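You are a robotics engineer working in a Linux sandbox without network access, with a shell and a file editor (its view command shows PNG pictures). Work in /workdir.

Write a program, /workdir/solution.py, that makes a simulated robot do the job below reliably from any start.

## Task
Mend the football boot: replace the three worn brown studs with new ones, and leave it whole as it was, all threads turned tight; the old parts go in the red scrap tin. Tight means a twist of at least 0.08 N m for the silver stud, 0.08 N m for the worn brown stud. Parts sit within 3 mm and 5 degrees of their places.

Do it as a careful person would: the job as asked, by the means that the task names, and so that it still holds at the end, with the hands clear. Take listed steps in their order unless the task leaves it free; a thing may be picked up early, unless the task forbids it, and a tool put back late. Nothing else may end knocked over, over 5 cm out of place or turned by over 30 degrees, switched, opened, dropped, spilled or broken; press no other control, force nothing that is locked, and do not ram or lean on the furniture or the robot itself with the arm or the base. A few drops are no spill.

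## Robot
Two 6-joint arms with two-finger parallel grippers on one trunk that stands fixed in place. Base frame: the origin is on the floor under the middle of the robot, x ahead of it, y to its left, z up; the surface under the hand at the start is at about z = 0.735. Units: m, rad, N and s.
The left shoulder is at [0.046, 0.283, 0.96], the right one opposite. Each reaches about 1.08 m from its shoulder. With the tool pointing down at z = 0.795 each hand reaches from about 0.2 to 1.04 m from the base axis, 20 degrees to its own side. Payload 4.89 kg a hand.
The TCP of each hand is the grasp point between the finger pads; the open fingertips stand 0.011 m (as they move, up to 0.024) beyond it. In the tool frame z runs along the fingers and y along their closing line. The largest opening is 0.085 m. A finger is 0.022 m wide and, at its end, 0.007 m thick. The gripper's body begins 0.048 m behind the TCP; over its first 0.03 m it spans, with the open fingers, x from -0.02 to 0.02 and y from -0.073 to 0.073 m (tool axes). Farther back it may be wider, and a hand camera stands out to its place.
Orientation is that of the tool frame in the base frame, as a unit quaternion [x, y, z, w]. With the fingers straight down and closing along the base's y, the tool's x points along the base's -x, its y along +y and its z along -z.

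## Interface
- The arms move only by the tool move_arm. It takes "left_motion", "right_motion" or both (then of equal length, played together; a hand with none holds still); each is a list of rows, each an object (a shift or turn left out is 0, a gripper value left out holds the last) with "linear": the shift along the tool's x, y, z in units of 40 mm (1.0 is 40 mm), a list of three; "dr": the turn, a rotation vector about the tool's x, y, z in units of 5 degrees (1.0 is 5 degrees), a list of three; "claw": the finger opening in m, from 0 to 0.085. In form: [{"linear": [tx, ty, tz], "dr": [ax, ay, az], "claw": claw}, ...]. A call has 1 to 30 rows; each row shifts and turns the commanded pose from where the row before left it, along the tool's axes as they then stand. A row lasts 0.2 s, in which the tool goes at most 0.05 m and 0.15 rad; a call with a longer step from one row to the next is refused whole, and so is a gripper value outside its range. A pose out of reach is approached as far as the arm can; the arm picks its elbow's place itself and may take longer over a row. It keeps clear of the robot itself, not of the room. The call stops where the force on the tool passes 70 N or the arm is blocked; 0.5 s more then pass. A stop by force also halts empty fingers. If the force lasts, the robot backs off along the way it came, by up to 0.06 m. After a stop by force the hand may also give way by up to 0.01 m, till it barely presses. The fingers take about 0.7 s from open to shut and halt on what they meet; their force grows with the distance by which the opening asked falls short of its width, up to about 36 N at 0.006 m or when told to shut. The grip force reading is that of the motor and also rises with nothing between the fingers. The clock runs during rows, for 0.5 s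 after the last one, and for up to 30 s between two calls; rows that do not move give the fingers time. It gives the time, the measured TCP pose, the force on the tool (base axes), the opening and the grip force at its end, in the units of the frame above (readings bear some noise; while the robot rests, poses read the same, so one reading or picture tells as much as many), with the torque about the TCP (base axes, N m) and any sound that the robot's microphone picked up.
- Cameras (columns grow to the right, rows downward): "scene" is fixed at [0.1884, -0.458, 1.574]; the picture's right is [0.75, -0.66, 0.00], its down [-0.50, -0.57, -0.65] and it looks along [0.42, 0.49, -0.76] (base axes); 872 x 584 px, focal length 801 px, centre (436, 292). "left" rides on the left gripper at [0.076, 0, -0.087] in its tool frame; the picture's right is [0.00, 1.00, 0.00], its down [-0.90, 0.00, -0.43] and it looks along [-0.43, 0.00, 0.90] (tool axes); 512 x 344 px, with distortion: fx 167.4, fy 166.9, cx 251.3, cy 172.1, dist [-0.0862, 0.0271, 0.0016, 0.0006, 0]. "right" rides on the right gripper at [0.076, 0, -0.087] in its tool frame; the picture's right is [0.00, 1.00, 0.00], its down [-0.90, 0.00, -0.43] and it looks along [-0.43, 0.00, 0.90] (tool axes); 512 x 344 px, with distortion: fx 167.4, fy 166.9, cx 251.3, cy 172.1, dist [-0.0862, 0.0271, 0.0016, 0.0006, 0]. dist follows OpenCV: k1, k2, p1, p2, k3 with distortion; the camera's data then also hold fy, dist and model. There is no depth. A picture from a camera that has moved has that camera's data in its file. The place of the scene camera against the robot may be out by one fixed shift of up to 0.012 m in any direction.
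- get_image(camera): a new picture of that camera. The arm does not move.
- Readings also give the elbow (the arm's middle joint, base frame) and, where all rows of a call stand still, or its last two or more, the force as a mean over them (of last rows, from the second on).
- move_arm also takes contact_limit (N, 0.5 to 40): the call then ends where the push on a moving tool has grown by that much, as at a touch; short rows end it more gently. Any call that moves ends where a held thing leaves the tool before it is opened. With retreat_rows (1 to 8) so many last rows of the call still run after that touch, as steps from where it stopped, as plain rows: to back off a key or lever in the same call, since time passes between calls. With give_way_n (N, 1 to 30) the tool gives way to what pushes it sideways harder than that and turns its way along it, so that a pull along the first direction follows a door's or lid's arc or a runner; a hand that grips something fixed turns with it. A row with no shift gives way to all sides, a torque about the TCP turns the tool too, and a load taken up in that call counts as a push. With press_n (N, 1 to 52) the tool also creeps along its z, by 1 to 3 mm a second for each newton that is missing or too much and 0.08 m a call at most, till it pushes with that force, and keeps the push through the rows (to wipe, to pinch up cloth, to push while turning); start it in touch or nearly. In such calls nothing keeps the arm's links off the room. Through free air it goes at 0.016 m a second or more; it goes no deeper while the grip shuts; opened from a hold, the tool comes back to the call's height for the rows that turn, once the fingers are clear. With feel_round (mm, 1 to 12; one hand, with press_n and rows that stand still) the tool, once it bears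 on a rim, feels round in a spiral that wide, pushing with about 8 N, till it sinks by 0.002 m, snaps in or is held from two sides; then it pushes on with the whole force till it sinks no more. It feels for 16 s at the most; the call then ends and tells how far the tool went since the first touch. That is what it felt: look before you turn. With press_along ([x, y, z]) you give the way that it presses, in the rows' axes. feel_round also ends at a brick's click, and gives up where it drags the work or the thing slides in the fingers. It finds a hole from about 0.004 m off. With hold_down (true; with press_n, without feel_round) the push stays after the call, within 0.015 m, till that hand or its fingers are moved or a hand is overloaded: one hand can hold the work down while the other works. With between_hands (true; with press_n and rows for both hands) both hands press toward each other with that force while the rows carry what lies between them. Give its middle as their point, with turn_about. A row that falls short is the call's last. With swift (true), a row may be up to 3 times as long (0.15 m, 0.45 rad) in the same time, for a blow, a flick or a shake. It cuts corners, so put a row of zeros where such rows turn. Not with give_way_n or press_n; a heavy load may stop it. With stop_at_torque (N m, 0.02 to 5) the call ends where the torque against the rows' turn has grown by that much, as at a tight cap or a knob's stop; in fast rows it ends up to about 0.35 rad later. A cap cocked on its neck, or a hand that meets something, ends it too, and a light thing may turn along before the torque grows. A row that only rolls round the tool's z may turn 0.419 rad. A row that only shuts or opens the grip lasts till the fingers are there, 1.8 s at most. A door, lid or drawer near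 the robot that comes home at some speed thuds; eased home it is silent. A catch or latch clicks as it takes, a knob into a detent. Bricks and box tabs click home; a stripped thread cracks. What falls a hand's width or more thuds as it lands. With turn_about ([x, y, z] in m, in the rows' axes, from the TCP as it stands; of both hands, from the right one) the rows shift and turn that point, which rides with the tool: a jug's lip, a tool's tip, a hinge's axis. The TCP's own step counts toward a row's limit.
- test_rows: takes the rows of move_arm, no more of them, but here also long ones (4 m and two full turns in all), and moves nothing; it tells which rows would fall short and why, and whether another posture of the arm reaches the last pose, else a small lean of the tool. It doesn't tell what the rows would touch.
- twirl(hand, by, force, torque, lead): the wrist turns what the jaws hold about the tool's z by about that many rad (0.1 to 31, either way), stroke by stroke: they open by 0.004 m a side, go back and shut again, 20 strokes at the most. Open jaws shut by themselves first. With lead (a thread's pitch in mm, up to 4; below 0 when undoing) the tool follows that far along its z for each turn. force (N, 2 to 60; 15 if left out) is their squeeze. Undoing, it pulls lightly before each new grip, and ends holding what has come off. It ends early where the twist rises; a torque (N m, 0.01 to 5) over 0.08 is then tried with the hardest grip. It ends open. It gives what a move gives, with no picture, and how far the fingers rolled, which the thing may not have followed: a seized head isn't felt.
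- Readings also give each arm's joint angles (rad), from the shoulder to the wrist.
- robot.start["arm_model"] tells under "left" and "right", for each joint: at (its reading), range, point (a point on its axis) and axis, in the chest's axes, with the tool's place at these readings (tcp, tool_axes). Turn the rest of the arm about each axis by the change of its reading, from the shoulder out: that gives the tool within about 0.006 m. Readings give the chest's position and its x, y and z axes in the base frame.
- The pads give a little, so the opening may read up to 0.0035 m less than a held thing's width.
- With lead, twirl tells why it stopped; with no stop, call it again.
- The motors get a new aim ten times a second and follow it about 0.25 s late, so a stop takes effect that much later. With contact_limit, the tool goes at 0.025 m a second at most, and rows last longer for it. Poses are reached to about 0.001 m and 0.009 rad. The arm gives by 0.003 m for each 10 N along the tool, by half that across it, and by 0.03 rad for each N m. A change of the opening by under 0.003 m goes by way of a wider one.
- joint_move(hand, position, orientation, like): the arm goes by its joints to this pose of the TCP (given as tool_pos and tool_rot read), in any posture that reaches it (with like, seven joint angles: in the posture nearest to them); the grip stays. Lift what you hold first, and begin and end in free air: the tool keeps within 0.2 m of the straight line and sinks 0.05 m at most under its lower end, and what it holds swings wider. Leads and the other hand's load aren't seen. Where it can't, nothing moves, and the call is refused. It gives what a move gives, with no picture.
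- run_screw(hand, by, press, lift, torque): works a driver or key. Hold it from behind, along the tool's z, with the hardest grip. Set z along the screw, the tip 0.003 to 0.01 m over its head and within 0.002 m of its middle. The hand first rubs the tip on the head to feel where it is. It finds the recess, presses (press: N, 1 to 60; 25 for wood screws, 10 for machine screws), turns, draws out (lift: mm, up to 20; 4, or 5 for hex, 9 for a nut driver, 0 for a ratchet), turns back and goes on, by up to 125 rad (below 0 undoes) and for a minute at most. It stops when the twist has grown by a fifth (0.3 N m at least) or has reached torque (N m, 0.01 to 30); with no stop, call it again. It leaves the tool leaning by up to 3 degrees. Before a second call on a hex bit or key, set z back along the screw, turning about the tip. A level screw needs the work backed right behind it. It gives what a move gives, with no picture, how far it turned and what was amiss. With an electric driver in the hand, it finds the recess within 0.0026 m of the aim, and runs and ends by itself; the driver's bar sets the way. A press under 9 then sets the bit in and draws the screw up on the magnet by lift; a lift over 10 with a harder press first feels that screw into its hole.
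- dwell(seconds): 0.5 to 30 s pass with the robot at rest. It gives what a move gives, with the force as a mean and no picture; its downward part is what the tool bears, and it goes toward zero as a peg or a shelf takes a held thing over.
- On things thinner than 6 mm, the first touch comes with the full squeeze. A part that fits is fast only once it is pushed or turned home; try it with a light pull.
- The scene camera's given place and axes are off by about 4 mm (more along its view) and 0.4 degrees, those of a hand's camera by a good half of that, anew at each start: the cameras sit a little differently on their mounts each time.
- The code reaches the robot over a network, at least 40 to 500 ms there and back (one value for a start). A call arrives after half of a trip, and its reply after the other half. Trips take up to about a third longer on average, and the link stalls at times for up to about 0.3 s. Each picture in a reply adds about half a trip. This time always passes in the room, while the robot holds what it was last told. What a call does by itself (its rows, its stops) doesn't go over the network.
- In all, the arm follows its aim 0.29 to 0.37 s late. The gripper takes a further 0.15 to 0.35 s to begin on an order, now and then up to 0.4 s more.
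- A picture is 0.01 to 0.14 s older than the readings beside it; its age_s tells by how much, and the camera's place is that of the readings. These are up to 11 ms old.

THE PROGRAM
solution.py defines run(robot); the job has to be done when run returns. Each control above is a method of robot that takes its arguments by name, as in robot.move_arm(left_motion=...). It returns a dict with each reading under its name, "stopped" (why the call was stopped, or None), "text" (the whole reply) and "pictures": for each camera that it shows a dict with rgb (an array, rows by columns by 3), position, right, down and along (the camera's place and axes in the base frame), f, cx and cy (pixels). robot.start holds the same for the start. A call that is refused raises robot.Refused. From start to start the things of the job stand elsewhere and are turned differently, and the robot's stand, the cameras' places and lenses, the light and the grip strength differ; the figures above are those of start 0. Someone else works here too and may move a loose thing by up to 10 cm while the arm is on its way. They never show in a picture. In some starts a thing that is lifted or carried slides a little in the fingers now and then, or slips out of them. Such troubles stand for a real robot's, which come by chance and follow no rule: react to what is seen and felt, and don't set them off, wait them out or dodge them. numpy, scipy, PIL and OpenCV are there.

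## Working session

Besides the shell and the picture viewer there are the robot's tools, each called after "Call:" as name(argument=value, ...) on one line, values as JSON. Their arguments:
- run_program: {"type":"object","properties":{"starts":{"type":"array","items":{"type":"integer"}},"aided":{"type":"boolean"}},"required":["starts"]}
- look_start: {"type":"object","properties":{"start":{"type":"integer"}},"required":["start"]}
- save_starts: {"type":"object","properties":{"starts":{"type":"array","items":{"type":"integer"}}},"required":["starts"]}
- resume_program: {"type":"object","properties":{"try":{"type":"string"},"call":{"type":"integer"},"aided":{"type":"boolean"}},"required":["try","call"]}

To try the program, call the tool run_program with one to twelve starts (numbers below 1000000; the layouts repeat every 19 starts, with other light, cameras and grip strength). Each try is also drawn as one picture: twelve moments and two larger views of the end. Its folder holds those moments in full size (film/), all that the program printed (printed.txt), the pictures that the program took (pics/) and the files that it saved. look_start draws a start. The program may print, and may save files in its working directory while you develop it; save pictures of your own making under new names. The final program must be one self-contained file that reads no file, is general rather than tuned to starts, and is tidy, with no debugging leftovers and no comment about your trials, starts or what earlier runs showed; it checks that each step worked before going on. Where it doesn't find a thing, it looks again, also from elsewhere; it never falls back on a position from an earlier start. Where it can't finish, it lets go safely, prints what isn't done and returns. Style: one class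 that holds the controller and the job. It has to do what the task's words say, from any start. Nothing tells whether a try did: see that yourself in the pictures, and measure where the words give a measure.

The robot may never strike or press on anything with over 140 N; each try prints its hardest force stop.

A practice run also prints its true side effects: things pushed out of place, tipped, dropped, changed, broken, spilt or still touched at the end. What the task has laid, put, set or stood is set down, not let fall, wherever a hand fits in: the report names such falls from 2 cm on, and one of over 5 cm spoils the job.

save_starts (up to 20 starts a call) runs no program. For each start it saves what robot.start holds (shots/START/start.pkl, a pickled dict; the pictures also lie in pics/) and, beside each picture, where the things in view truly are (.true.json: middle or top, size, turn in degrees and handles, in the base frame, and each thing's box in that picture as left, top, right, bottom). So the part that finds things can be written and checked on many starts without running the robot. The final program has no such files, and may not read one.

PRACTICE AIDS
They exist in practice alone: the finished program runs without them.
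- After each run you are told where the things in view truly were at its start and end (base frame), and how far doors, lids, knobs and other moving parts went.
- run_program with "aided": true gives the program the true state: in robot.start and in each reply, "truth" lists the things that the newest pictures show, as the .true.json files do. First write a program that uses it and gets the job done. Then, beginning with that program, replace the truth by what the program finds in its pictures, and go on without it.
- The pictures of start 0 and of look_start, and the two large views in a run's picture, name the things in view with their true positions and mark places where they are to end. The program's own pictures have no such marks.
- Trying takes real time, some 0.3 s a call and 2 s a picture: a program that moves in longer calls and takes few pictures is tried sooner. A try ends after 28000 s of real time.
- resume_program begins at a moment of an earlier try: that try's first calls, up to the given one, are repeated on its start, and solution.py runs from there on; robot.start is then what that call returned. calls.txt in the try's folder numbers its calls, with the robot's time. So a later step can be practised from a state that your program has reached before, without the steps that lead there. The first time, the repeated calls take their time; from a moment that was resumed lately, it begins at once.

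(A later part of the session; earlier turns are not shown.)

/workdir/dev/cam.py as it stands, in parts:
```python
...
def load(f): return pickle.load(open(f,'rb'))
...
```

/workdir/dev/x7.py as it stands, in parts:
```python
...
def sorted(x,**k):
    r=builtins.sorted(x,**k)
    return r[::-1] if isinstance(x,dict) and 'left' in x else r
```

Call:
run_program(starts=[300,301,302,303,304,305,306,307,308,309,310,311])

```text
start 300: the program ran to its end; ended at 1510 s after 793 calls; force stops 0; side effects: none; picture: runs/035_start300/film.png
truly, at the start (base frame, m): silver stud middle [0.585, -0.181, 0.746], turned 123.0 degrees; silver stud middle [0.699, -0.052, 0.853], turned -90.0 degrees; silver stud middle [0.649, -0.174, 0.853], turned -90.0 degrees; silver stud middle [0.775, 0.123, 0.746], turned 158.0 degrees; silver stud middle [0.757, -0.016, 0.746], turned -94.0 degrees; silver stud middle [0.706, -0.23, 0.853], turned -90.0 degrees; worn brown stud middle [0.657, -0.052, 0.849], turned -90.0 degrees; worn brown stud middle [0.707, -0.174, 0.849], turned -90.0 degrees; worn brown stud middle [0.656, -0.23, 0.849], turned -90.0 degrees; scrap tin top [0.68, -0.291, 0.739], turned -142.0 degrees; stud holder middle [0.678, 0.042, 0.745], turned -90.0 degrees; red scrap tin middle [0.68, -0.291, 0.749], turned -142.0 degrees; red lace middle [0.67, 0.213, 0.745]; red lace tip middle [0.665, 0.222, 0.738], turned -91.0 degrees; leaflet middle [0.923, -0.113, 0.868], turned -86.0 degrees
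truly, at the end (base frame, m): silver stud middle [0.657, -0.052, 0.853], turned 51.0 degrees; silver stud middle [0.699, -0.052, 0.853], turned -90.0 degrees; silver stud middle [0.649, -0.174, 0.853], turned -90.0 degrees; silver stud middle [0.656, -0.23, 0.853], turned -25.0 degrees; silver stud middle [0.707, -0.174, 0.853], turned 40.0 degrees; silver stud middle [0.706, -0.23, 0.853], turned -90.0 degrees; worn brown stud middle [0.706, -0.32, 0.746], turned 65.0 degrees; worn brown stud middle [0.671, -0.297, 0.746], turned 67.0 degrees; worn brown stud middle [0.676, -0.314, 0.747], turned 33.0 degrees; red scrap tin middle [0.68, -0.291, 0.749], turned -142.0 degrees; leaflet middle [0.923, -0.113, 0.868], turned -86.0 degrees; stud holder middle [0.678, 0.042, 0.745], turned -90.0 degrees

start 301: the program ran to its end; ended at 1473 s after 777 calls; force stops 0; side effects: none; picture: runs/035_start301/film.png
truly, at the start (base frame, m): silver stud middle [0.614, -0.003, 0.746], turned -155.0 degrees; silver stud middle [0.599, -0.152, 0.853], turned -90.0 degrees; silver stud middle [0.549, -0.274, 0.853], turned -90.0 degrees; silver stud middle [0.673, -0.005, 0.746], turned 129.0 degrees; silver stud middle [0.597, -0.097, 0.746], turned -4.0 degrees; silver stud middle [0.606, -0.33, 0.853], turned -90.0 degrees; worn brown stud middle [0.557, -0.152, 0.849], turned -90.0 degrees; worn brown stud middle [0.607, -0.274, 0.849], turned -90.0 degrees; worn brown stud middle [0.556, -0.33, 0.849], turned -90.0 degrees; scrap tin top [0.482, -0.322, 0.739], turned -156.0 degrees; red lace middle [0.57, 0.112, 0.745]; red lace tip middle [0.565, 0.122, 0.738], turned -91.0 degrees; stud holder middle [0.578, -0.058, 0.745], turned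 -90.0 degrees; red scrap tin middle [0.482, -0.322, 0.749], turned -156.0 degrees
truly, at the end (base frame, m): silver stud middle [0.607, -0.274, 0.853], turned -90.0 degrees; silver stud middle [0.599, -0.152, 0.853], turned -90.0 degrees; silver stud middle [0.549, -0.274, 0.853], turned -90.0 degrees; silver stud middle [0.556, -0.33, 0.853], turned -95.0 degrees; silver stud middle [0.557, -0.152, 0.853], turned 164.0 degrees; silver stud middle [0.606, -0.33, 0.853], turned -90.0 degrees; worn brown stud middle [0.475, -0.333, 0.746], turned 22.0 degrees; worn brown stud middle [0.479, -0.304, 0.746], turned 32.0 degrees; worn brown stud middle [0.499, -0.326, 0.747], turned 15.0 degrees; scrap tin top [0.478, -0.318, 0.739], turned -156.0 degrees; red scrap tin middle [0.478, -0.318, 0.749], turned -156.0 degrees; leaflet middle [0.823, -0.268, 0.868], turned -77.0 degrees; stud holder middle [0.578, -0.058, 0.745], turned -90.0 degrees

start 302: the program ran to its end; ended at 1402 s after 714 calls; force stops 0; side effects: none; picture: runs/035_start302/film.png
truly, at the start (base frame, m): silver stud middle [0.742, 0.099, 0.746], turned -134.0 degrees; silver stud middle [0.799, 0.048, 0.853], turned -90.0 degrees; silver stud middle [0.749, -0.074, 0.853], turned -90.0 degrees; silver stud middle [0.883, -0.028, 0.746], turned -107.0 degrees; silver stud middle [0.654, 0.035, 0.746], turned -47.0 degrees; silver stud middle [0.806, -0.13, 0.853], turned -90.0 degrees; worn brown stud middle [0.757, 0.048, 0.849], turned -90.0 degrees; worn brown stud middle [0.807, -0.074, 0.849], turned -90.0 degrees; worn brown stud middle [0.756, -0.13, 0.849], turned -90.0 degrees; scrap tin top [0.775, -0.207, 0.739], turned 125.0 degrees
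truly, at the end (base frame, m): silver stud middle [0.757, 0.048, 0.853], turned 115.0 degrees; silver stud middle [0.799, 0.048, 0.853], turned -90.0 degrees; silver stud middle [0.749, -0.074, 0.853], turned -90.0 degrees; silver stud middle [0.756, -0.13, 0.853], turned -136.0 degrees; silver stud middle [0.807, -0.074, 0.853], turned -15.0 degrees; silver stud middle [0.806, -0.13, 0.853], turned -90.0 degrees; worn brown stud middle [0.769, -0.21, 0.746], turned 46.0 degrees; worn brown stud middle [0.799, -0.209, 0.747], turned 120.0 degrees; worn brown stud middle [0.752, -0.223, 0.747], turned 30.0 degrees; scrap tin top [0.776, -0.207, 0.739], turned 125.0 degrees; red scrap tin middle [0.776, -0.207, 0.749], turned 125.0 degrees; leaflet middle [1.039, -0.081, 0.868], turned -81.0 degrees; stud holder middle [0.778, 0.142, 0.745], turned -90.0 degrees

start 303: the program ran to its end; ended at 1907 s after 969 calls; force stops 0; side effects: none; picture: runs/035_start303/film.png
truly, at the start (base frame, m): silver stud middle [0.73, -0.044, 0.746], turned -44.0 degrees; silver stud middle [0.649, -0.002, 0.853], turned -90.0 degrees; silver stud middle [0.599, -0.124, 0.853], turned -90.0 degrees; silver stud middle [0.749, -0.132, 0.746], turned -89.0 degrees; silver stud middle [0.618, 0.146, 0.746], turned -131.0 degrees; silver stud middle [0.656, -0.18, 0.853], turned -90.0 degrees; worn brown stud middle [0.607, -0.002, 0.849], turned -90.0 degrees; worn brown stud middle [0.657, -0.124, 0.849], turned -90.0 degrees; worn brown stud middle [0.606, -0.18, 0.849], turned -90.0 degrees; scrap tin top [0.651, -0.254, 0.739], turned 95.0 degrees; stud holder middle [0.628, 0.092, 0.745], turned -90.0 degrees; red lace middle [0.62, 0.263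, 0.745]; red lace tip middle [0.615, 0.272, 0.738], turned -91.0 degrees; red scrap tin middle [0.651, -0.254, 0.749], turned 95.0 degrees; leaflet middle [0.893, -0.275, 0.868], turned -88.0 degrees
truly, at the end (base frame, m): silver stud middle [0.606, -0.18, 0.853], turned 101.0 degrees; silver stud middle [0.649, -0.002, 0.853], turned -90.0 degrees; silver stud middle [0.599, -0.124, 0.853], turned -90.0 degrees; silver stud middle [0.657, -0.124, 0.853], turned -135.0 degrees; silver stud middle [0.607, -0.002, 0.853], turned -3.0 degrees; silver stud middle [0.656, -0.18, 0.853], turned -90.0 degrees; worn brown stud middle [0.68, -0.257, 0.747], turned 103.0 degrees; worn brown stud middle [0.635, -0.258, 0.746], turned 127.0 degrees; worn brown stud middle [0.666, -0.238, 0.746], turned 107.0 degrees; scrap tin top [0.653, -0.254, 0.739], turned 95.0 degrees; red scrap tin middle [0.653, -0.254, 0.749], turned 95.0 degrees; leaflet middle [0.893, -0.275, 0.868], turned -88.0 degrees; stud holder middle [0.628, 0.092, 0.745], turned -90.0 degrees
Looking again, since the stud slipped out of the fingers.
Looking again, since the fingers did not close on a stud.
Looking again, since a silver stud is not where it was seen.
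Looking again, since the stud slipped out of the fingers.
Looking again, since the fingers met something on their way to a stud.
Looking again, since the fingers met something on their way to a stud.
Looking again, since there is no room to take a silver stud.

start 304: the program ran to its end; ended at 1743 s after 825 calls; force stops 0; side effects: none; picture: runs/035_start304/film.png
truly, at the start (base frame, m): silver stud middle [0.519, 0.054, 0.746], turned -129.0 degrees; silver stud middle [0.599, 0.048, 0.853], turned -90.0 degrees; silver stud middle [0.549, -0.074, 0.853], turned -90.0 degrees; silver stud middle [0.599, 0.106, 0.746], turned -164.0 degrees; silver stud middle [0.669, -0.163, 0.746], turned -68.0 degrees; silver stud middle [0.606, -0.13, 0.853], turned -90.0 degrees; worn brown stud middle [0.557, 0.048, 0.849], turned -90.0 degrees; worn brown stud middle [0.607, -0.074, 0.849], turned -90.0 degrees; worn brown stud middle [0.556, -0.13, 0.849], turned -90.0 degrees; scrap tin top [0.578, -0.263, 0.739], turned -90.0 degrees; stud holder middle [0.578, 0.142, 0.745], turned -90.0 degrees; red lace middle [0.57, 0.312, 0.745]; red scrap tin middle [0.578, -0.263, 0.749], turned -90.0 degrees; red lace tip middle [0.565, 0.322, 0.738], turned -91.0 degrees; leaflet middle [0.841, -0.08, 0.868], turned -100.0 degrees
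truly, at the end (base frame, m): silver stud middle [0.607, -0.074, 0.853], turned -130.0 degrees; silver stud middle [0.599, 0.048, 0.853], turned -90.0 degrees; silver stud middle [0.549, -0.074, 0.853], turned -90.0 degrees; silver stud middle [0.556, -0.13, 0.853], turned -134.0 degrees; silver stud middle [0.557, 0.048, 0.853], turned -73.0 degrees; silver stud middle [0.606, -0.13, 0.853], turned -90.0 degrees; worn brown stud middle [0.583, -0.264, 0.747], turned 105.0 degrees; worn brown stud middle [0.553, -0.262, 0.747], turned 0.0 degrees; worn brown stud middle [0.607, -0.261, 0.747], turned 0.0 degrees; scrap tin top [0.578, -0.263, 0.739], turned -90.0 degrees; red scrap tin middle [0.578, -0.263, 0.749], turned -90.0 degrees; leaflet middle [0.841, -0.08, 0.868], turned -100.0 degrees; stud holder middle [0.578, 0.142, 0.745], turned -90.0 degrees
Looking again, since the fingers did not close on a stud.
Looking again, since a silver stud is not where it was seen.

start 305: the program ran to its end; ended at 1218 s after 666 calls; force stops 0; side effects: none; picture: runs/035_start305/film.png
truly, at the start (base frame, m): silver stud middle [0.489, 0.016, 0.746], turned -49.0 degrees; silver stud middle [0.649, -0.002, 0.853], turned -90.0 degrees; silver stud middle [0.599, -0.124, 0.853], turned -90.0 degrees; silver stud middle [0.656, 0.046, 0.746], turned -144.0 degrees; silver stud middle [0.55, 0.139, 0.746], turned -13.0 degrees; silver stud middle [0.656, -0.18, 0.853], turned -90.0 degrees; worn brown stud middle [0.607, -0.002, 0.849], turned -90.0 degrees; worn brown stud middle [0.657, -0.124, 0.849], turned -90.0 degrees; worn brown stud middle [0.606, -0.18, 0.849], turned -90.0 degrees; scrap tin top [0.526, -0.136, 0.739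], turned -37.0 degrees; red lace middle [0.62, 0.263, 0.745]; stud holder middle [0.628, 0.092, 0.745], turned -90.0 degrees; red lace tip middle [0.615, 0.272, 0.738], turned -91.0 degrees; red scrap tin middle [0.526, -0.136, 0.749], turned -37.0 degrees
truly, at the end (base frame, m): silver stud middle [0.607, -0.002, 0.853], turned -63.0 degrees; silver stud middle [0.649, -0.002, 0.853], turned -90.0 degrees; silver stud middle [0.599, -0.124, 0.853], turned -90.0 degrees; silver stud middle [0.657, -0.124, 0.853], turned -135.0 degrees; silver stud middle [0.606, -0.18, 0.853], turned 41.0 degrees; silver stud middle [0.656, -0.18, 0.853], turned -90.0 degrees; worn brown stud middle [0.515, -0.156, 0.746], turned -71.0 degrees; worn brown stud middle [0.522, -0.119, 0.747], turned -31.0 degrees; worn brown stud middle [0.542, -0.136, 0.746], turned 137.0 degrees; scrap tin top [0.526, -0.136, 0.739], turned -37.0 degrees; red scrap tin middle [0.526, -0.136, 0.749], turned -37.0 degrees; leaflet middle [0.914, -0.149, 0.868], turned -88.0 degrees; stud holder middle [0.628, 0.092, 0.745], turned -90.0 degrees

start 306: the program ran to its end; ended at 1296 s after 650 calls; force stops 0; side effects: none; picture: runs/035_start306/film.png
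truly, at the start (base frame, m): silver stud middle [0.488, 0.035, 0.746], turned -146.0 degrees; silver stud middle [0.599, 0.048, 0.853], turned -90.0 degrees; silver stud middle [0.549, -0.074, 0.853], turned -90.0 degrees; silver stud middle [0.688, -0.02, 0.746], turned 45.0 degrees; silver stud middle [0.692, -0.091, 0.746], turned -19.0 degrees; silver stud middle [0.606, -0.13, 0.853], turned -90.0 degrees; worn brown stud middle [0.557, 0.048, 0.849], turned -90.0 degrees; worn brown stud middle [0.607, -0.074, 0.849], turned -90.0 degrees; worn brown stud middle [0.556, -0.13, 0.849], turned -90.0 degrees; scrap tin top [0.568, -0.22, 0.739], turned -14.0 degrees; stud holder middle [0.578, 0.142, 0.745], turned -90.0 degrees; red lace middle [0.57, 0.312, 0.745]; red lace tip middle [0.565, 0.322, 0.738], turned -91.0 degrees; red scrap tin middle [0.568, -0.22, 0.749], turned -14.0 degrees
truly, at the end (base frame, m): silver stud middle [0.557, 0.048, 0.853], turned 63.0 degrees; silver stud middle [0.599, 0.048, 0.853], turned -90.0 degrees; silver stud middle [0.549, -0.074, 0.853], turned -90.0 degrees; silver stud middle [0.607, -0.074, 0.853], turned 50.0 degrees; silver stud middle [0.556, -0.13, 0.853], turned -74.0 degrees; silver stud middle [0.606, -0.13, 0.853], turned -90.0 degrees; worn brown stud middle [0.56, -0.25, 0.747], turned 15.0 degrees; worn brown stud middle [0.568, -0.221, 0.747], turned 76.0 degrees; worn brown stud middle [0.571, -0.199, 0.746], turned 88.0 degrees; scrap tin top [0.568, -0.22, 0.739], turned -14.0 degrees; red scrap tin middle [0.568, -0.22, 0.749], turned -14.0 degrees; leaflet middle [0.856, -0.099, 0.868], turned -88.0 degrees; stud holder middle [0.578, 0.142, 0.745], turned -90.0 degrees

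start 307: the program ran to its end; ended at 1530 s after 791 calls; force stops 0; side effects: none; picture: runs/035_start307/film.png
truly, at the start (base frame, m): silver stud middle [0.665, -0.062, 0.746], turned -145.0 degrees; silver stud middle [0.799, -0.052, 0.853], turned -90.0 degrees; silver stud middle [0.749, -0.174, 0.853], turned -90.0 degrees; silver stud middle [0.678, -0.214, 0.746], turned -137.0 degrees; silver stud middle [0.644, -0.136, 0.746], turned 113.0 degrees; silver stud middle [0.806, -0.23, 0.853], turned -90.0 degrees; worn brown stud middle [0.757, -0.052, 0.849], turned -90.0 degrees; worn brown stud middle [0.807, -0.174, 0.849], turned -90.0 degrees; worn brown stud middle [0.756, -0.23, 0.849], turned -90.0 degrees; scrap tin top [0.778, -0.363, 0.739], turned -90.0 degrees; stud holder middle [0.778, 0.042, 0.745], turned -90.0 degrees; red lace middle [0.77, 0.212, 0.745]; red lace tip middle [0.765, 0.222, 0.738], turned -91.0 degrees
truly, at the end (base frame, m): silver stud middle [0.807, -0.174, 0.853], turned -36.0 degrees; silver stud middle [0.799, -0.052, 0.853], turned -90.0 degrees; silver stud middle [0.749, -0.174, 0.853], turned -90.0 degrees; silver stud middle [0.757, -0.052, 0.853], turned 48.0 degrees; silver stud middle [0.756, -0.23, 0.853], turned -144.0 degrees; silver stud middle [0.806, -0.23, 0.853], turned -90.0 degrees; worn brown stud middle [0.772, -0.364, 0.747], turned 105.0 degrees; worn brown stud middle [0.802, -0.362, 0.747], turned 0.0 degrees; worn brown stud middle [0.746, -0.36, 0.747], turned 0.0 degrees; scrap tin top [0.778, -0.363, 0.739], turned -90.0 degrees; leaflet middle [0.967, -0.199, 0.868], turned -92.0 degrees; red scrap tin middle [0.778, -0.363, 0.749], turned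 -90.0 degrees; stud holder middle [0.778, 0.042, 0.745], turned -90.0 degrees
Looking again, since the stud slipped out of the fingers.

start 308: the program ran to its end; ended at 1291 s after 635 calls; force stops 0; side effects: none; picture: runs/035_start308/film.png
truly, at the start (base frame, m): silver stud middle [0.594, 0.161, 0.746], turned -81.0 degrees; silver stud middle [0.699, 0.048, 0.853], turned -90.0 degrees; silver stud middle [0.649, -0.074, 0.853], turned -90.0 degrees; silver stud middle [0.789, -0.117, 0.746], turned -143.0 degrees; silver stud middle [0.772, 0.13, 0.746], turned 45.0 degrees; silver stud middle [0.706, -0.13, 0.853], turned -90.0 degrees; worn brown stud middle [0.657, 0.048, 0.849], turned -90.0 degrees; worn brown stud middle [0.707, -0.074, 0.849], turned -90.0 degrees; worn brown stud middle [0.656, -0.13, 0.849], turned -90.0 degrees; scrap tin top [0.685, -0.207, 0.739], turned 111.0 degrees; red scrap tin middle [0.685, -0.207, 0.749], turned 111.0 degrees; stud holder middle [0.678, 0.142, 0.745], turned -90.0 degrees; red lace middle [0.67, 0.312, 0.745]; red lace tip middle [0.665, 0.322, 0.738], turned -91.0 degrees
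truly, at the end (base frame, m): silver stud middle [0.656, -0.13, 0.853], turned -77.0 degrees; silver stud middle [0.699, 0.048, 0.853], turned -90.0 degrees; silver stud middle [0.649, -0.074, 0.853], turned -90.0 degrees; silver stud middle [0.707, -0.074, 0.853], turned -133.0 degrees; silver stud middle [0.657, 0.048, 0.853], turned -121.0 degrees; silver stud middle [0.706, -0.13, 0.853], turned -90.0 degrees; worn brown stud middle [0.663, -0.22, 0.746], turned 62.0 degrees; worn brown stud middle [0.698, -0.226, 0.746], turned 117.0 degrees; worn brown stud middle [0.684, -0.203, 0.746], turned 103.0 degrees; scrap tin top [0.684, -0.207, 0.739], turned 111.0 degrees; red scrap tin middle [0.684, -0.207, 0.749], turned 111.0 degrees; leaflet middle [0.935, -0.077, 0.868], turned -96.0 degrees; stud holder middle [0.678, 0.142, 0.745], turned -90.0 degrees

start 309: the program ran to its end; ended at 1429 s after 721 calls; force stops 0; side effects: none; picture: runs/035_start309/film.png
truly, at the start (base frame, m): silver stud middle [0.49, 0.085, 0.743], turned -115.0 degrees; silver stud middle [0.699, -0.002, 0.853], turned -90.0 degrees; silver stud middle [0.649, -0.124, 0.853], turned -90.0 degrees; silver stud middle [0.778, -0.074, 0.746], turned 32.0 degrees; silver stud middle [0.699, 0.15, 0.743], turned -164.0 degrees; silver stud middle [0.706, -0.18, 0.853], turned -90.0 degrees; worn brown stud middle [0.657, -0.002, 0.849], turned -90.0 degrees; worn brown stud middle [0.707, -0.124, 0.849], turned -90.0 degrees; worn brown stud middle [0.656, -0.18, 0.849], turned -90.0 degrees; scrap tin top [0.59, -0.252, 0.739], turned -106.0 degrees; red lace middle [0.67, 0.263, 0.745]; red lace tip middle [0.665, 0.272, 0.738], turned -91.0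 degrees; stud holder middle [0.611, 0.117, 0.745], turned -97.0 degrees; red scrap tin middle [0.59, -0.252, 0.749], turned -106.0 degrees; lacing chart middle [0.988, 0.402, 0.87], turned -90.0 degrees; leaflet middle [0.943, -0.197, 0.868], turned -97.0 degrees
truly, at the end (base frame, m): silver stud middle [0.657, -0.002, 0.853], turned 176.0 degrees; silver stud middle [0.699, -0.002, 0.853], turned -90.0 degrees; silver stud middle [0.649, -0.124, 0.853], turned -90.0 degrees; silver stud middle [0.656, -0.18, 0.853], turned 158.0 degrees; silver stud middle [0.707, -0.124, 0.853], turned 104.0 degrees; silver stud middle [0.706, -0.18, 0.853], turned -90.0 degrees; worn brown stud middle [0.59, -0.252, 0.747], turned 30.0 degrees; worn brown stud middle [0.561, -0.245, 0.747], turned 164.0 degrees; worn brown stud middle [0.618, -0.256, 0.746], turned 178.0 degrees; scrap tin top [0.59, -0.252, 0.739], turned -106.0 degrees; red scrap tin middle [0.59, -0.252, 0.749], turned -106.0 degrees; leaflet middle [0.943, -0.197, 0.868], turned -97.0 degrees; stud holder middle [0.611, 0.117, 0.745], turned -97.0 degrees

start 310: the program ran to its end; ended at 1093 s after 612 calls; force stops 0; side effects: none; picture: runs/035_start310/film.png
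truly, at the start (base frame, m): silver stud middle [0.535, -0.047, 0.746], turned 156.0 degrees; silver stud middle [0.699, -0.002, 0.853], turned -90.0 degrees; silver stud middle [0.649, -0.124, 0.853], turned -90.0 degrees; silver stud middle [0.601, -0.057, 0.746], turned 144.0 degrees; silver stud middle [0.63, 0.134, 0.746], turned 45.0 degrees; silver stud middle [0.706, -0.18, 0.853], turned -90.0 degrees; worn brown stud middle [0.657, -0.002, 0.849], turned -90.0 degrees; worn brown stud middle [0.707, -0.124, 0.849], turned -90.0 degrees; worn brown stud middle [0.656, -0.18, 0.849], turned -90.0 degrees; scrap tin top [0.706, -0.266, 0.739], turned 122.0 degrees; stud holder middle [0.678, 0.092, 0.745], turned -90.0 degrees; red lace middle [0.67, 0.263, 0.745]; red lace tip middle [0.665, 0.272, 0.738], turned -91.0 degrees; red scrap tin middle [0.706, -0.266, 0.749], turned 122.0 degrees
truly, at the end (base frame, m): silver stud middle [0.707, -0.124, 0.853], turned 164.0 degrees; silver stud middle [0.699, -0.002, 0.853], turned -90.0 degrees; silver stud middle [0.649, -0.124, 0.853], turned -90.0 degrees; silver stud middle [0.657, -0.002, 0.853], turned 115.0 degrees; silver stud middle [0.656, -0.18, 0.853], turned 101.0 degrees; silver stud middle [0.706, -0.18, 0.853], turned -90.0 degrees; worn brown stud middle [0.727, -0.255, 0.747], turned 118.0 degrees; worn brown stud middle [0.702, -0.285, 0.747], turned 120.0 degrees; worn brown stud middle [0.693, -0.256, 0.746], turned 99.0 degrees; scrap tin top [0.706, -0.266, 0.739], turned 122.0 degrees; leaflet middle [0.895, -0.117, 0.868], turned -89.0 degrees; red scrap tin middle [0.706, -0.266, 0.749], turned 122.0 degrees; stud holder middle [0.678, 0.092, 0.745], turned -90.0 degrees

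start 311: the program ran to its end; ended at 1426 s after 655 calls; force stops 0; side effects: none; picture: runs/035_start311/film.png
truly, at the start (base frame, m): silver stud middle [0.607, 0.151, 0.746], turned 126.0 degrees; silver stud middle [0.649, -0.002, 0.853], turned -90.0 degrees; silver stud middle [0.599, -0.124, 0.853], turned -90.0 degrees; silver stud middle [0.496, -0.055, 0.746], turned 55.0 degrees; silver stud middle [0.537, -0.037, 0.746], turned 54.0 degrees; silver stud middle [0.656, -0.18, 0.853], turned -90.0 degrees; worn brown stud middle [0.607, -0.002, 0.849], turned -90.0 degrees; worn brown stud middle [0.657, -0.124, 0.849], turned -90.0 degrees; worn brown stud middle [0.606, -0.18, 0.849], turned -90.0 degrees; scrap tin top [0.514, -0.159, 0.739], turned -146.0 degrees; red scrap tin middle [0.514, -0.159, 0.749], turned -146.0 degrees; stud holder middle [0.628, 0.092, 0.745], turned -90.0 degrees; red lace middle [0.62, 0.263, 0.745]; red lace tip middle [0.615, 0.272, 0.738], turned -91.0 degrees
truly, at the end (base frame, m): silver stud middle [0.657, -0.124, 0.853], turned -76.0 degrees; silver stud middle [0.649, -0.002, 0.853], turned -90.0 degrees; silver stud middle [0.599, -0.124, 0.853], turned -90.0 degrees; silver stud middle [0.606, -0.18, 0.853], turned 102.0 degrees; silver stud middle [0.607, -0.002, 0.853], turned 56.0 degrees; silver stud middle [0.656, -0.18, 0.853], turned -90.0 degrees; worn brown stud middle [0.51, -0.167, 0.747], turned -15.0 degrees; worn brown stud middle [0.518, -0.139, 0.747], turned 30.0 degrees; worn brown stud middle [0.532, -0.162, 0.747], turned 30.0 degrees; scrap tin top [0.514, -0.159, 0.739], turned -146.0 degrees; red scrap tin middle [0.514, -0.159, 0.749], turned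 -146.0 degrees; leaflet middle [0.845, -0.118, 0.868], turned -87.0 degrees; stud holder middle [0.628, 0.092, 0.745], turned -90.0 degrees
Looking again, since the fingers did not close on a stud.
Looking again, since a silver stud is not where it was seen.
```

View /workdir/runs/035_start303/film.png

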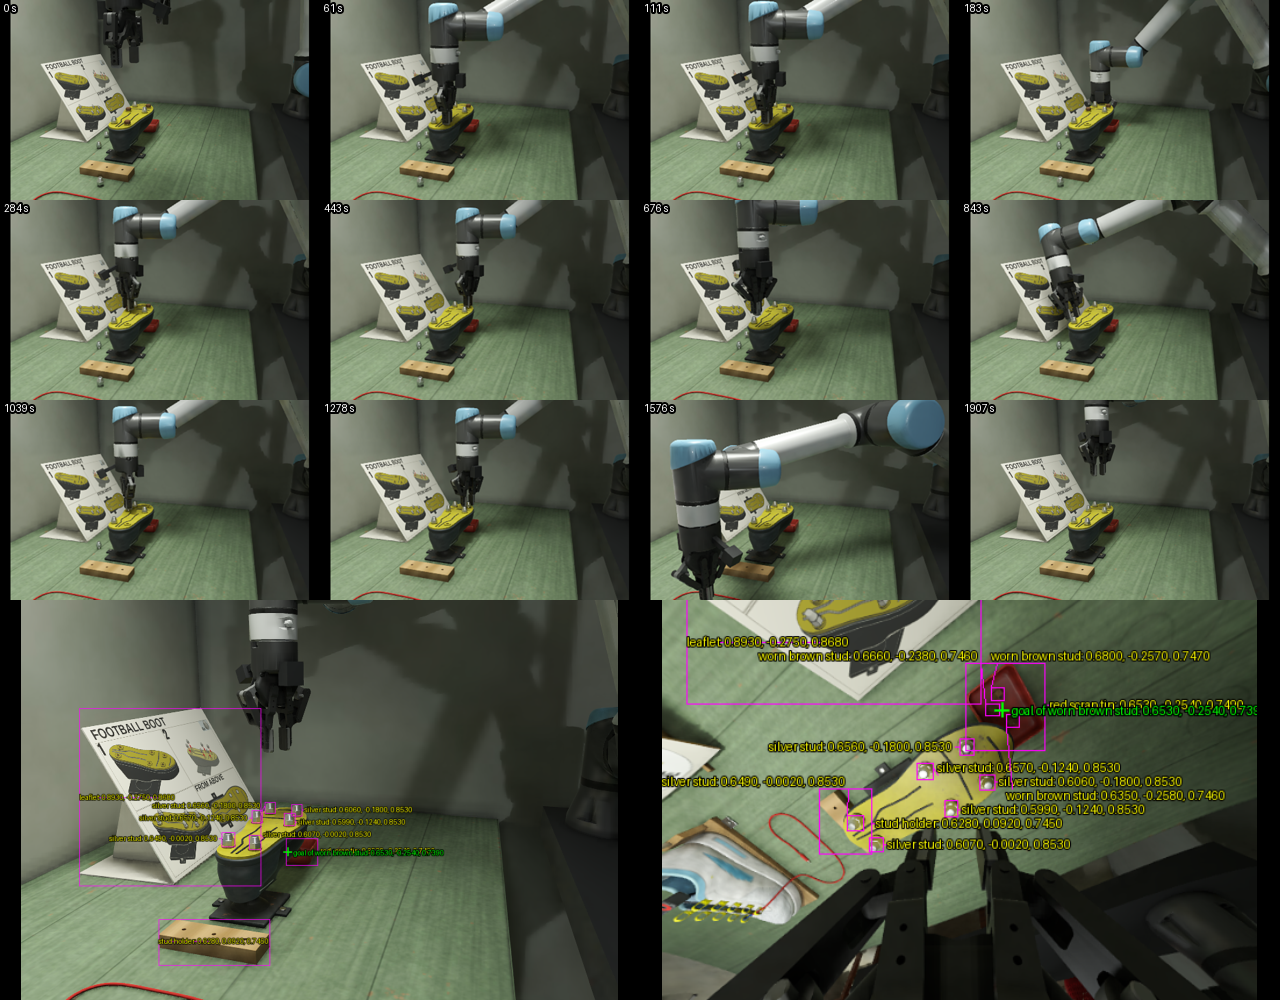

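```bash
cd /workdir; cp solution.py dev/bank_035.py; cat runs/035_start303/printed.txt; ls runs/035_start303/pics/*_right.png | wc -l; grep -c get_image runs/035_start303/calls.txt; cd dev; python3 - <<'E'
import json,glob,numpy as np
F=sorted(glob.glob('/workdir/runs/035_start303/pics/*_right.json'),key=lambda f:int(f.split('/')[-1].split('_')[0]))
T={int(l.split()[0]):l.split()[1] for l in open('/workdir/runs/035_start303/calls.txt') if l.split()[0].isdigit()}
print(' | '.join('%s t%s %s'%(f.split('/')[-1][:3],T.get(int(f.split('/')[-1][:3])),np.round(json.load(open(f))['position'],2).tolist()) for f in F[-52:]))
E
```

```text
Looking again, since the stud slipped out of the fingers.
Looking again, since the fingers did not close on a stud.
Looking again, since a silver stud is not where it was seen.
Looking again, since the stud slipped out of the fingers.
Looking again, since the fingers met something on their way to a stud.
Looking again, since the fingers met something on their way to a stud.
Looking again, since there is no room to take a silver stud.
101
100
567 t1065.3 [0.4, -0.02, 0.82] | 569 t1071.5 [0.41, -0.08, 0.82] | 571 t1076.4 [0.47, -0.06, 0.82] | 668 t1272.1 [0.73, -0.02, 0.85] | 672 t1278.8 [0.8, -0.07, 0.88] | 674 t1281.4 [0.69, -0.1, 0.88] | 770 t1490.1 [0.65, 0.04, 1.02] | 772 t1492.3 [0.56, -0.0, 1.02] | 774 t1496.4 [0.59, -0.21, 1.02] | 776 t1499.4 [0.69, -0.19, 1.02] | 778 t1503.8 [0.75, -0.09, 0.99] | 780 t1507.4 [0.7, 0.0, 0.99] | 782 t1510.9 [0.68, 0.17, 0.99] | 784 t1514.6 [0.5, -0.0, 0.99] | 786 t1522.8 [0.46, -0.1, 0.99] | 788 t1525.4 [0.5, -0.19, 0.99] | 790 t1530.7 [0.6, -0.23, 0.99] | 792 t1534.6 [0.7, -0.19, 0.99] | 796 t1544.6 [0.58, 0.29, 0.82] | 800 t1551.6 [0.51, 0.26, 0.82] | 803 t1565.8 [0.52, 0.31, 0.82] | 817 t1593.3 [0.69, -0.19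, 1.01] | 819 t1596.1 [0.59, -0.22, 1.02] | 821 t1598.2 [0.56, -0.0, 1.02] | 823 t1601.5 [0.65, 0.04, 1.02] | 825 t1605.0 [0.55, 0.31, 0.84] | 827 t1613.6 [0.52, 0.22, 0.88] | 829 t1615.8 [0.62, 0.25, 0.85] | 842 t1641.6 [0.69, -0.19, 1.01] | 844 t1648.0 [0.59, -0.21, 1.02] | 846 t1654.9 [0.55, -0.0, 1.02] | 848 t1657.0 [0.65, 0.04, 1.02] | 850 t1660.2 [0.54, 0.27, 0.88] | 852 t1662.3 [0.62, 0.31, 0.85] | 854 t1665.9 [0.52, 0.2, 0.84] | 858 t1674.7 [0.65, 0.04, 1.02] | 860 t1678.0 [0.55, -0.0, 1.02] | 862 t1681.7 [0.59, -0.22, 1.02] | 864 t1691.3 [0.69, -0.19, 1.02] | 867 t1695.6 [0.57, 0.22, 0.87] | 869 t1703.9 [0.58, 0.34, 0.88] | 872 t1712.5 [0.56, 0.28, 0.88] | 902 t1765.8 [0.37, 0.04, 0.82] | 904 t1768.0 [0.4, -0.01, 0.82] | 906 t1774.0 [0.45, 0.03, 0.82] | 930 t1829.5 [0.36, -0.01, 0.82] | 932 t1834.9 [0.36, 0.05, 0.82] | 936 t1839.6 [0.42, 0.02, 0.82] | 102 t205.6 [0.66, 0.04, 1.02] | 102 t205.6 [0.56, -0.0, 1.02] | 103 t206.7 [0.59, -0.21, 1.02] | 103 t206.7 [0.69, -0.19, 1.02]
```

```bash
cd /workdir/dev; python3 - <<'E'
import cv2,numpy as np
rows=[np.hstack([cv2.resize(cv2.imread('/workdir/runs/035_start303/pics/%03d_right.png'%n),(426,286)) for n in ns]) for ns in ((796,800,803),(825,827,829),(850,852,854),(867,869,872))]
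cv2.imwrite('m.png',np.vstack(rows))
E
ls /workdir/runs/018_start81/start.pkl
```

```text
/workdir/runs/018_start81/start.pkl
```

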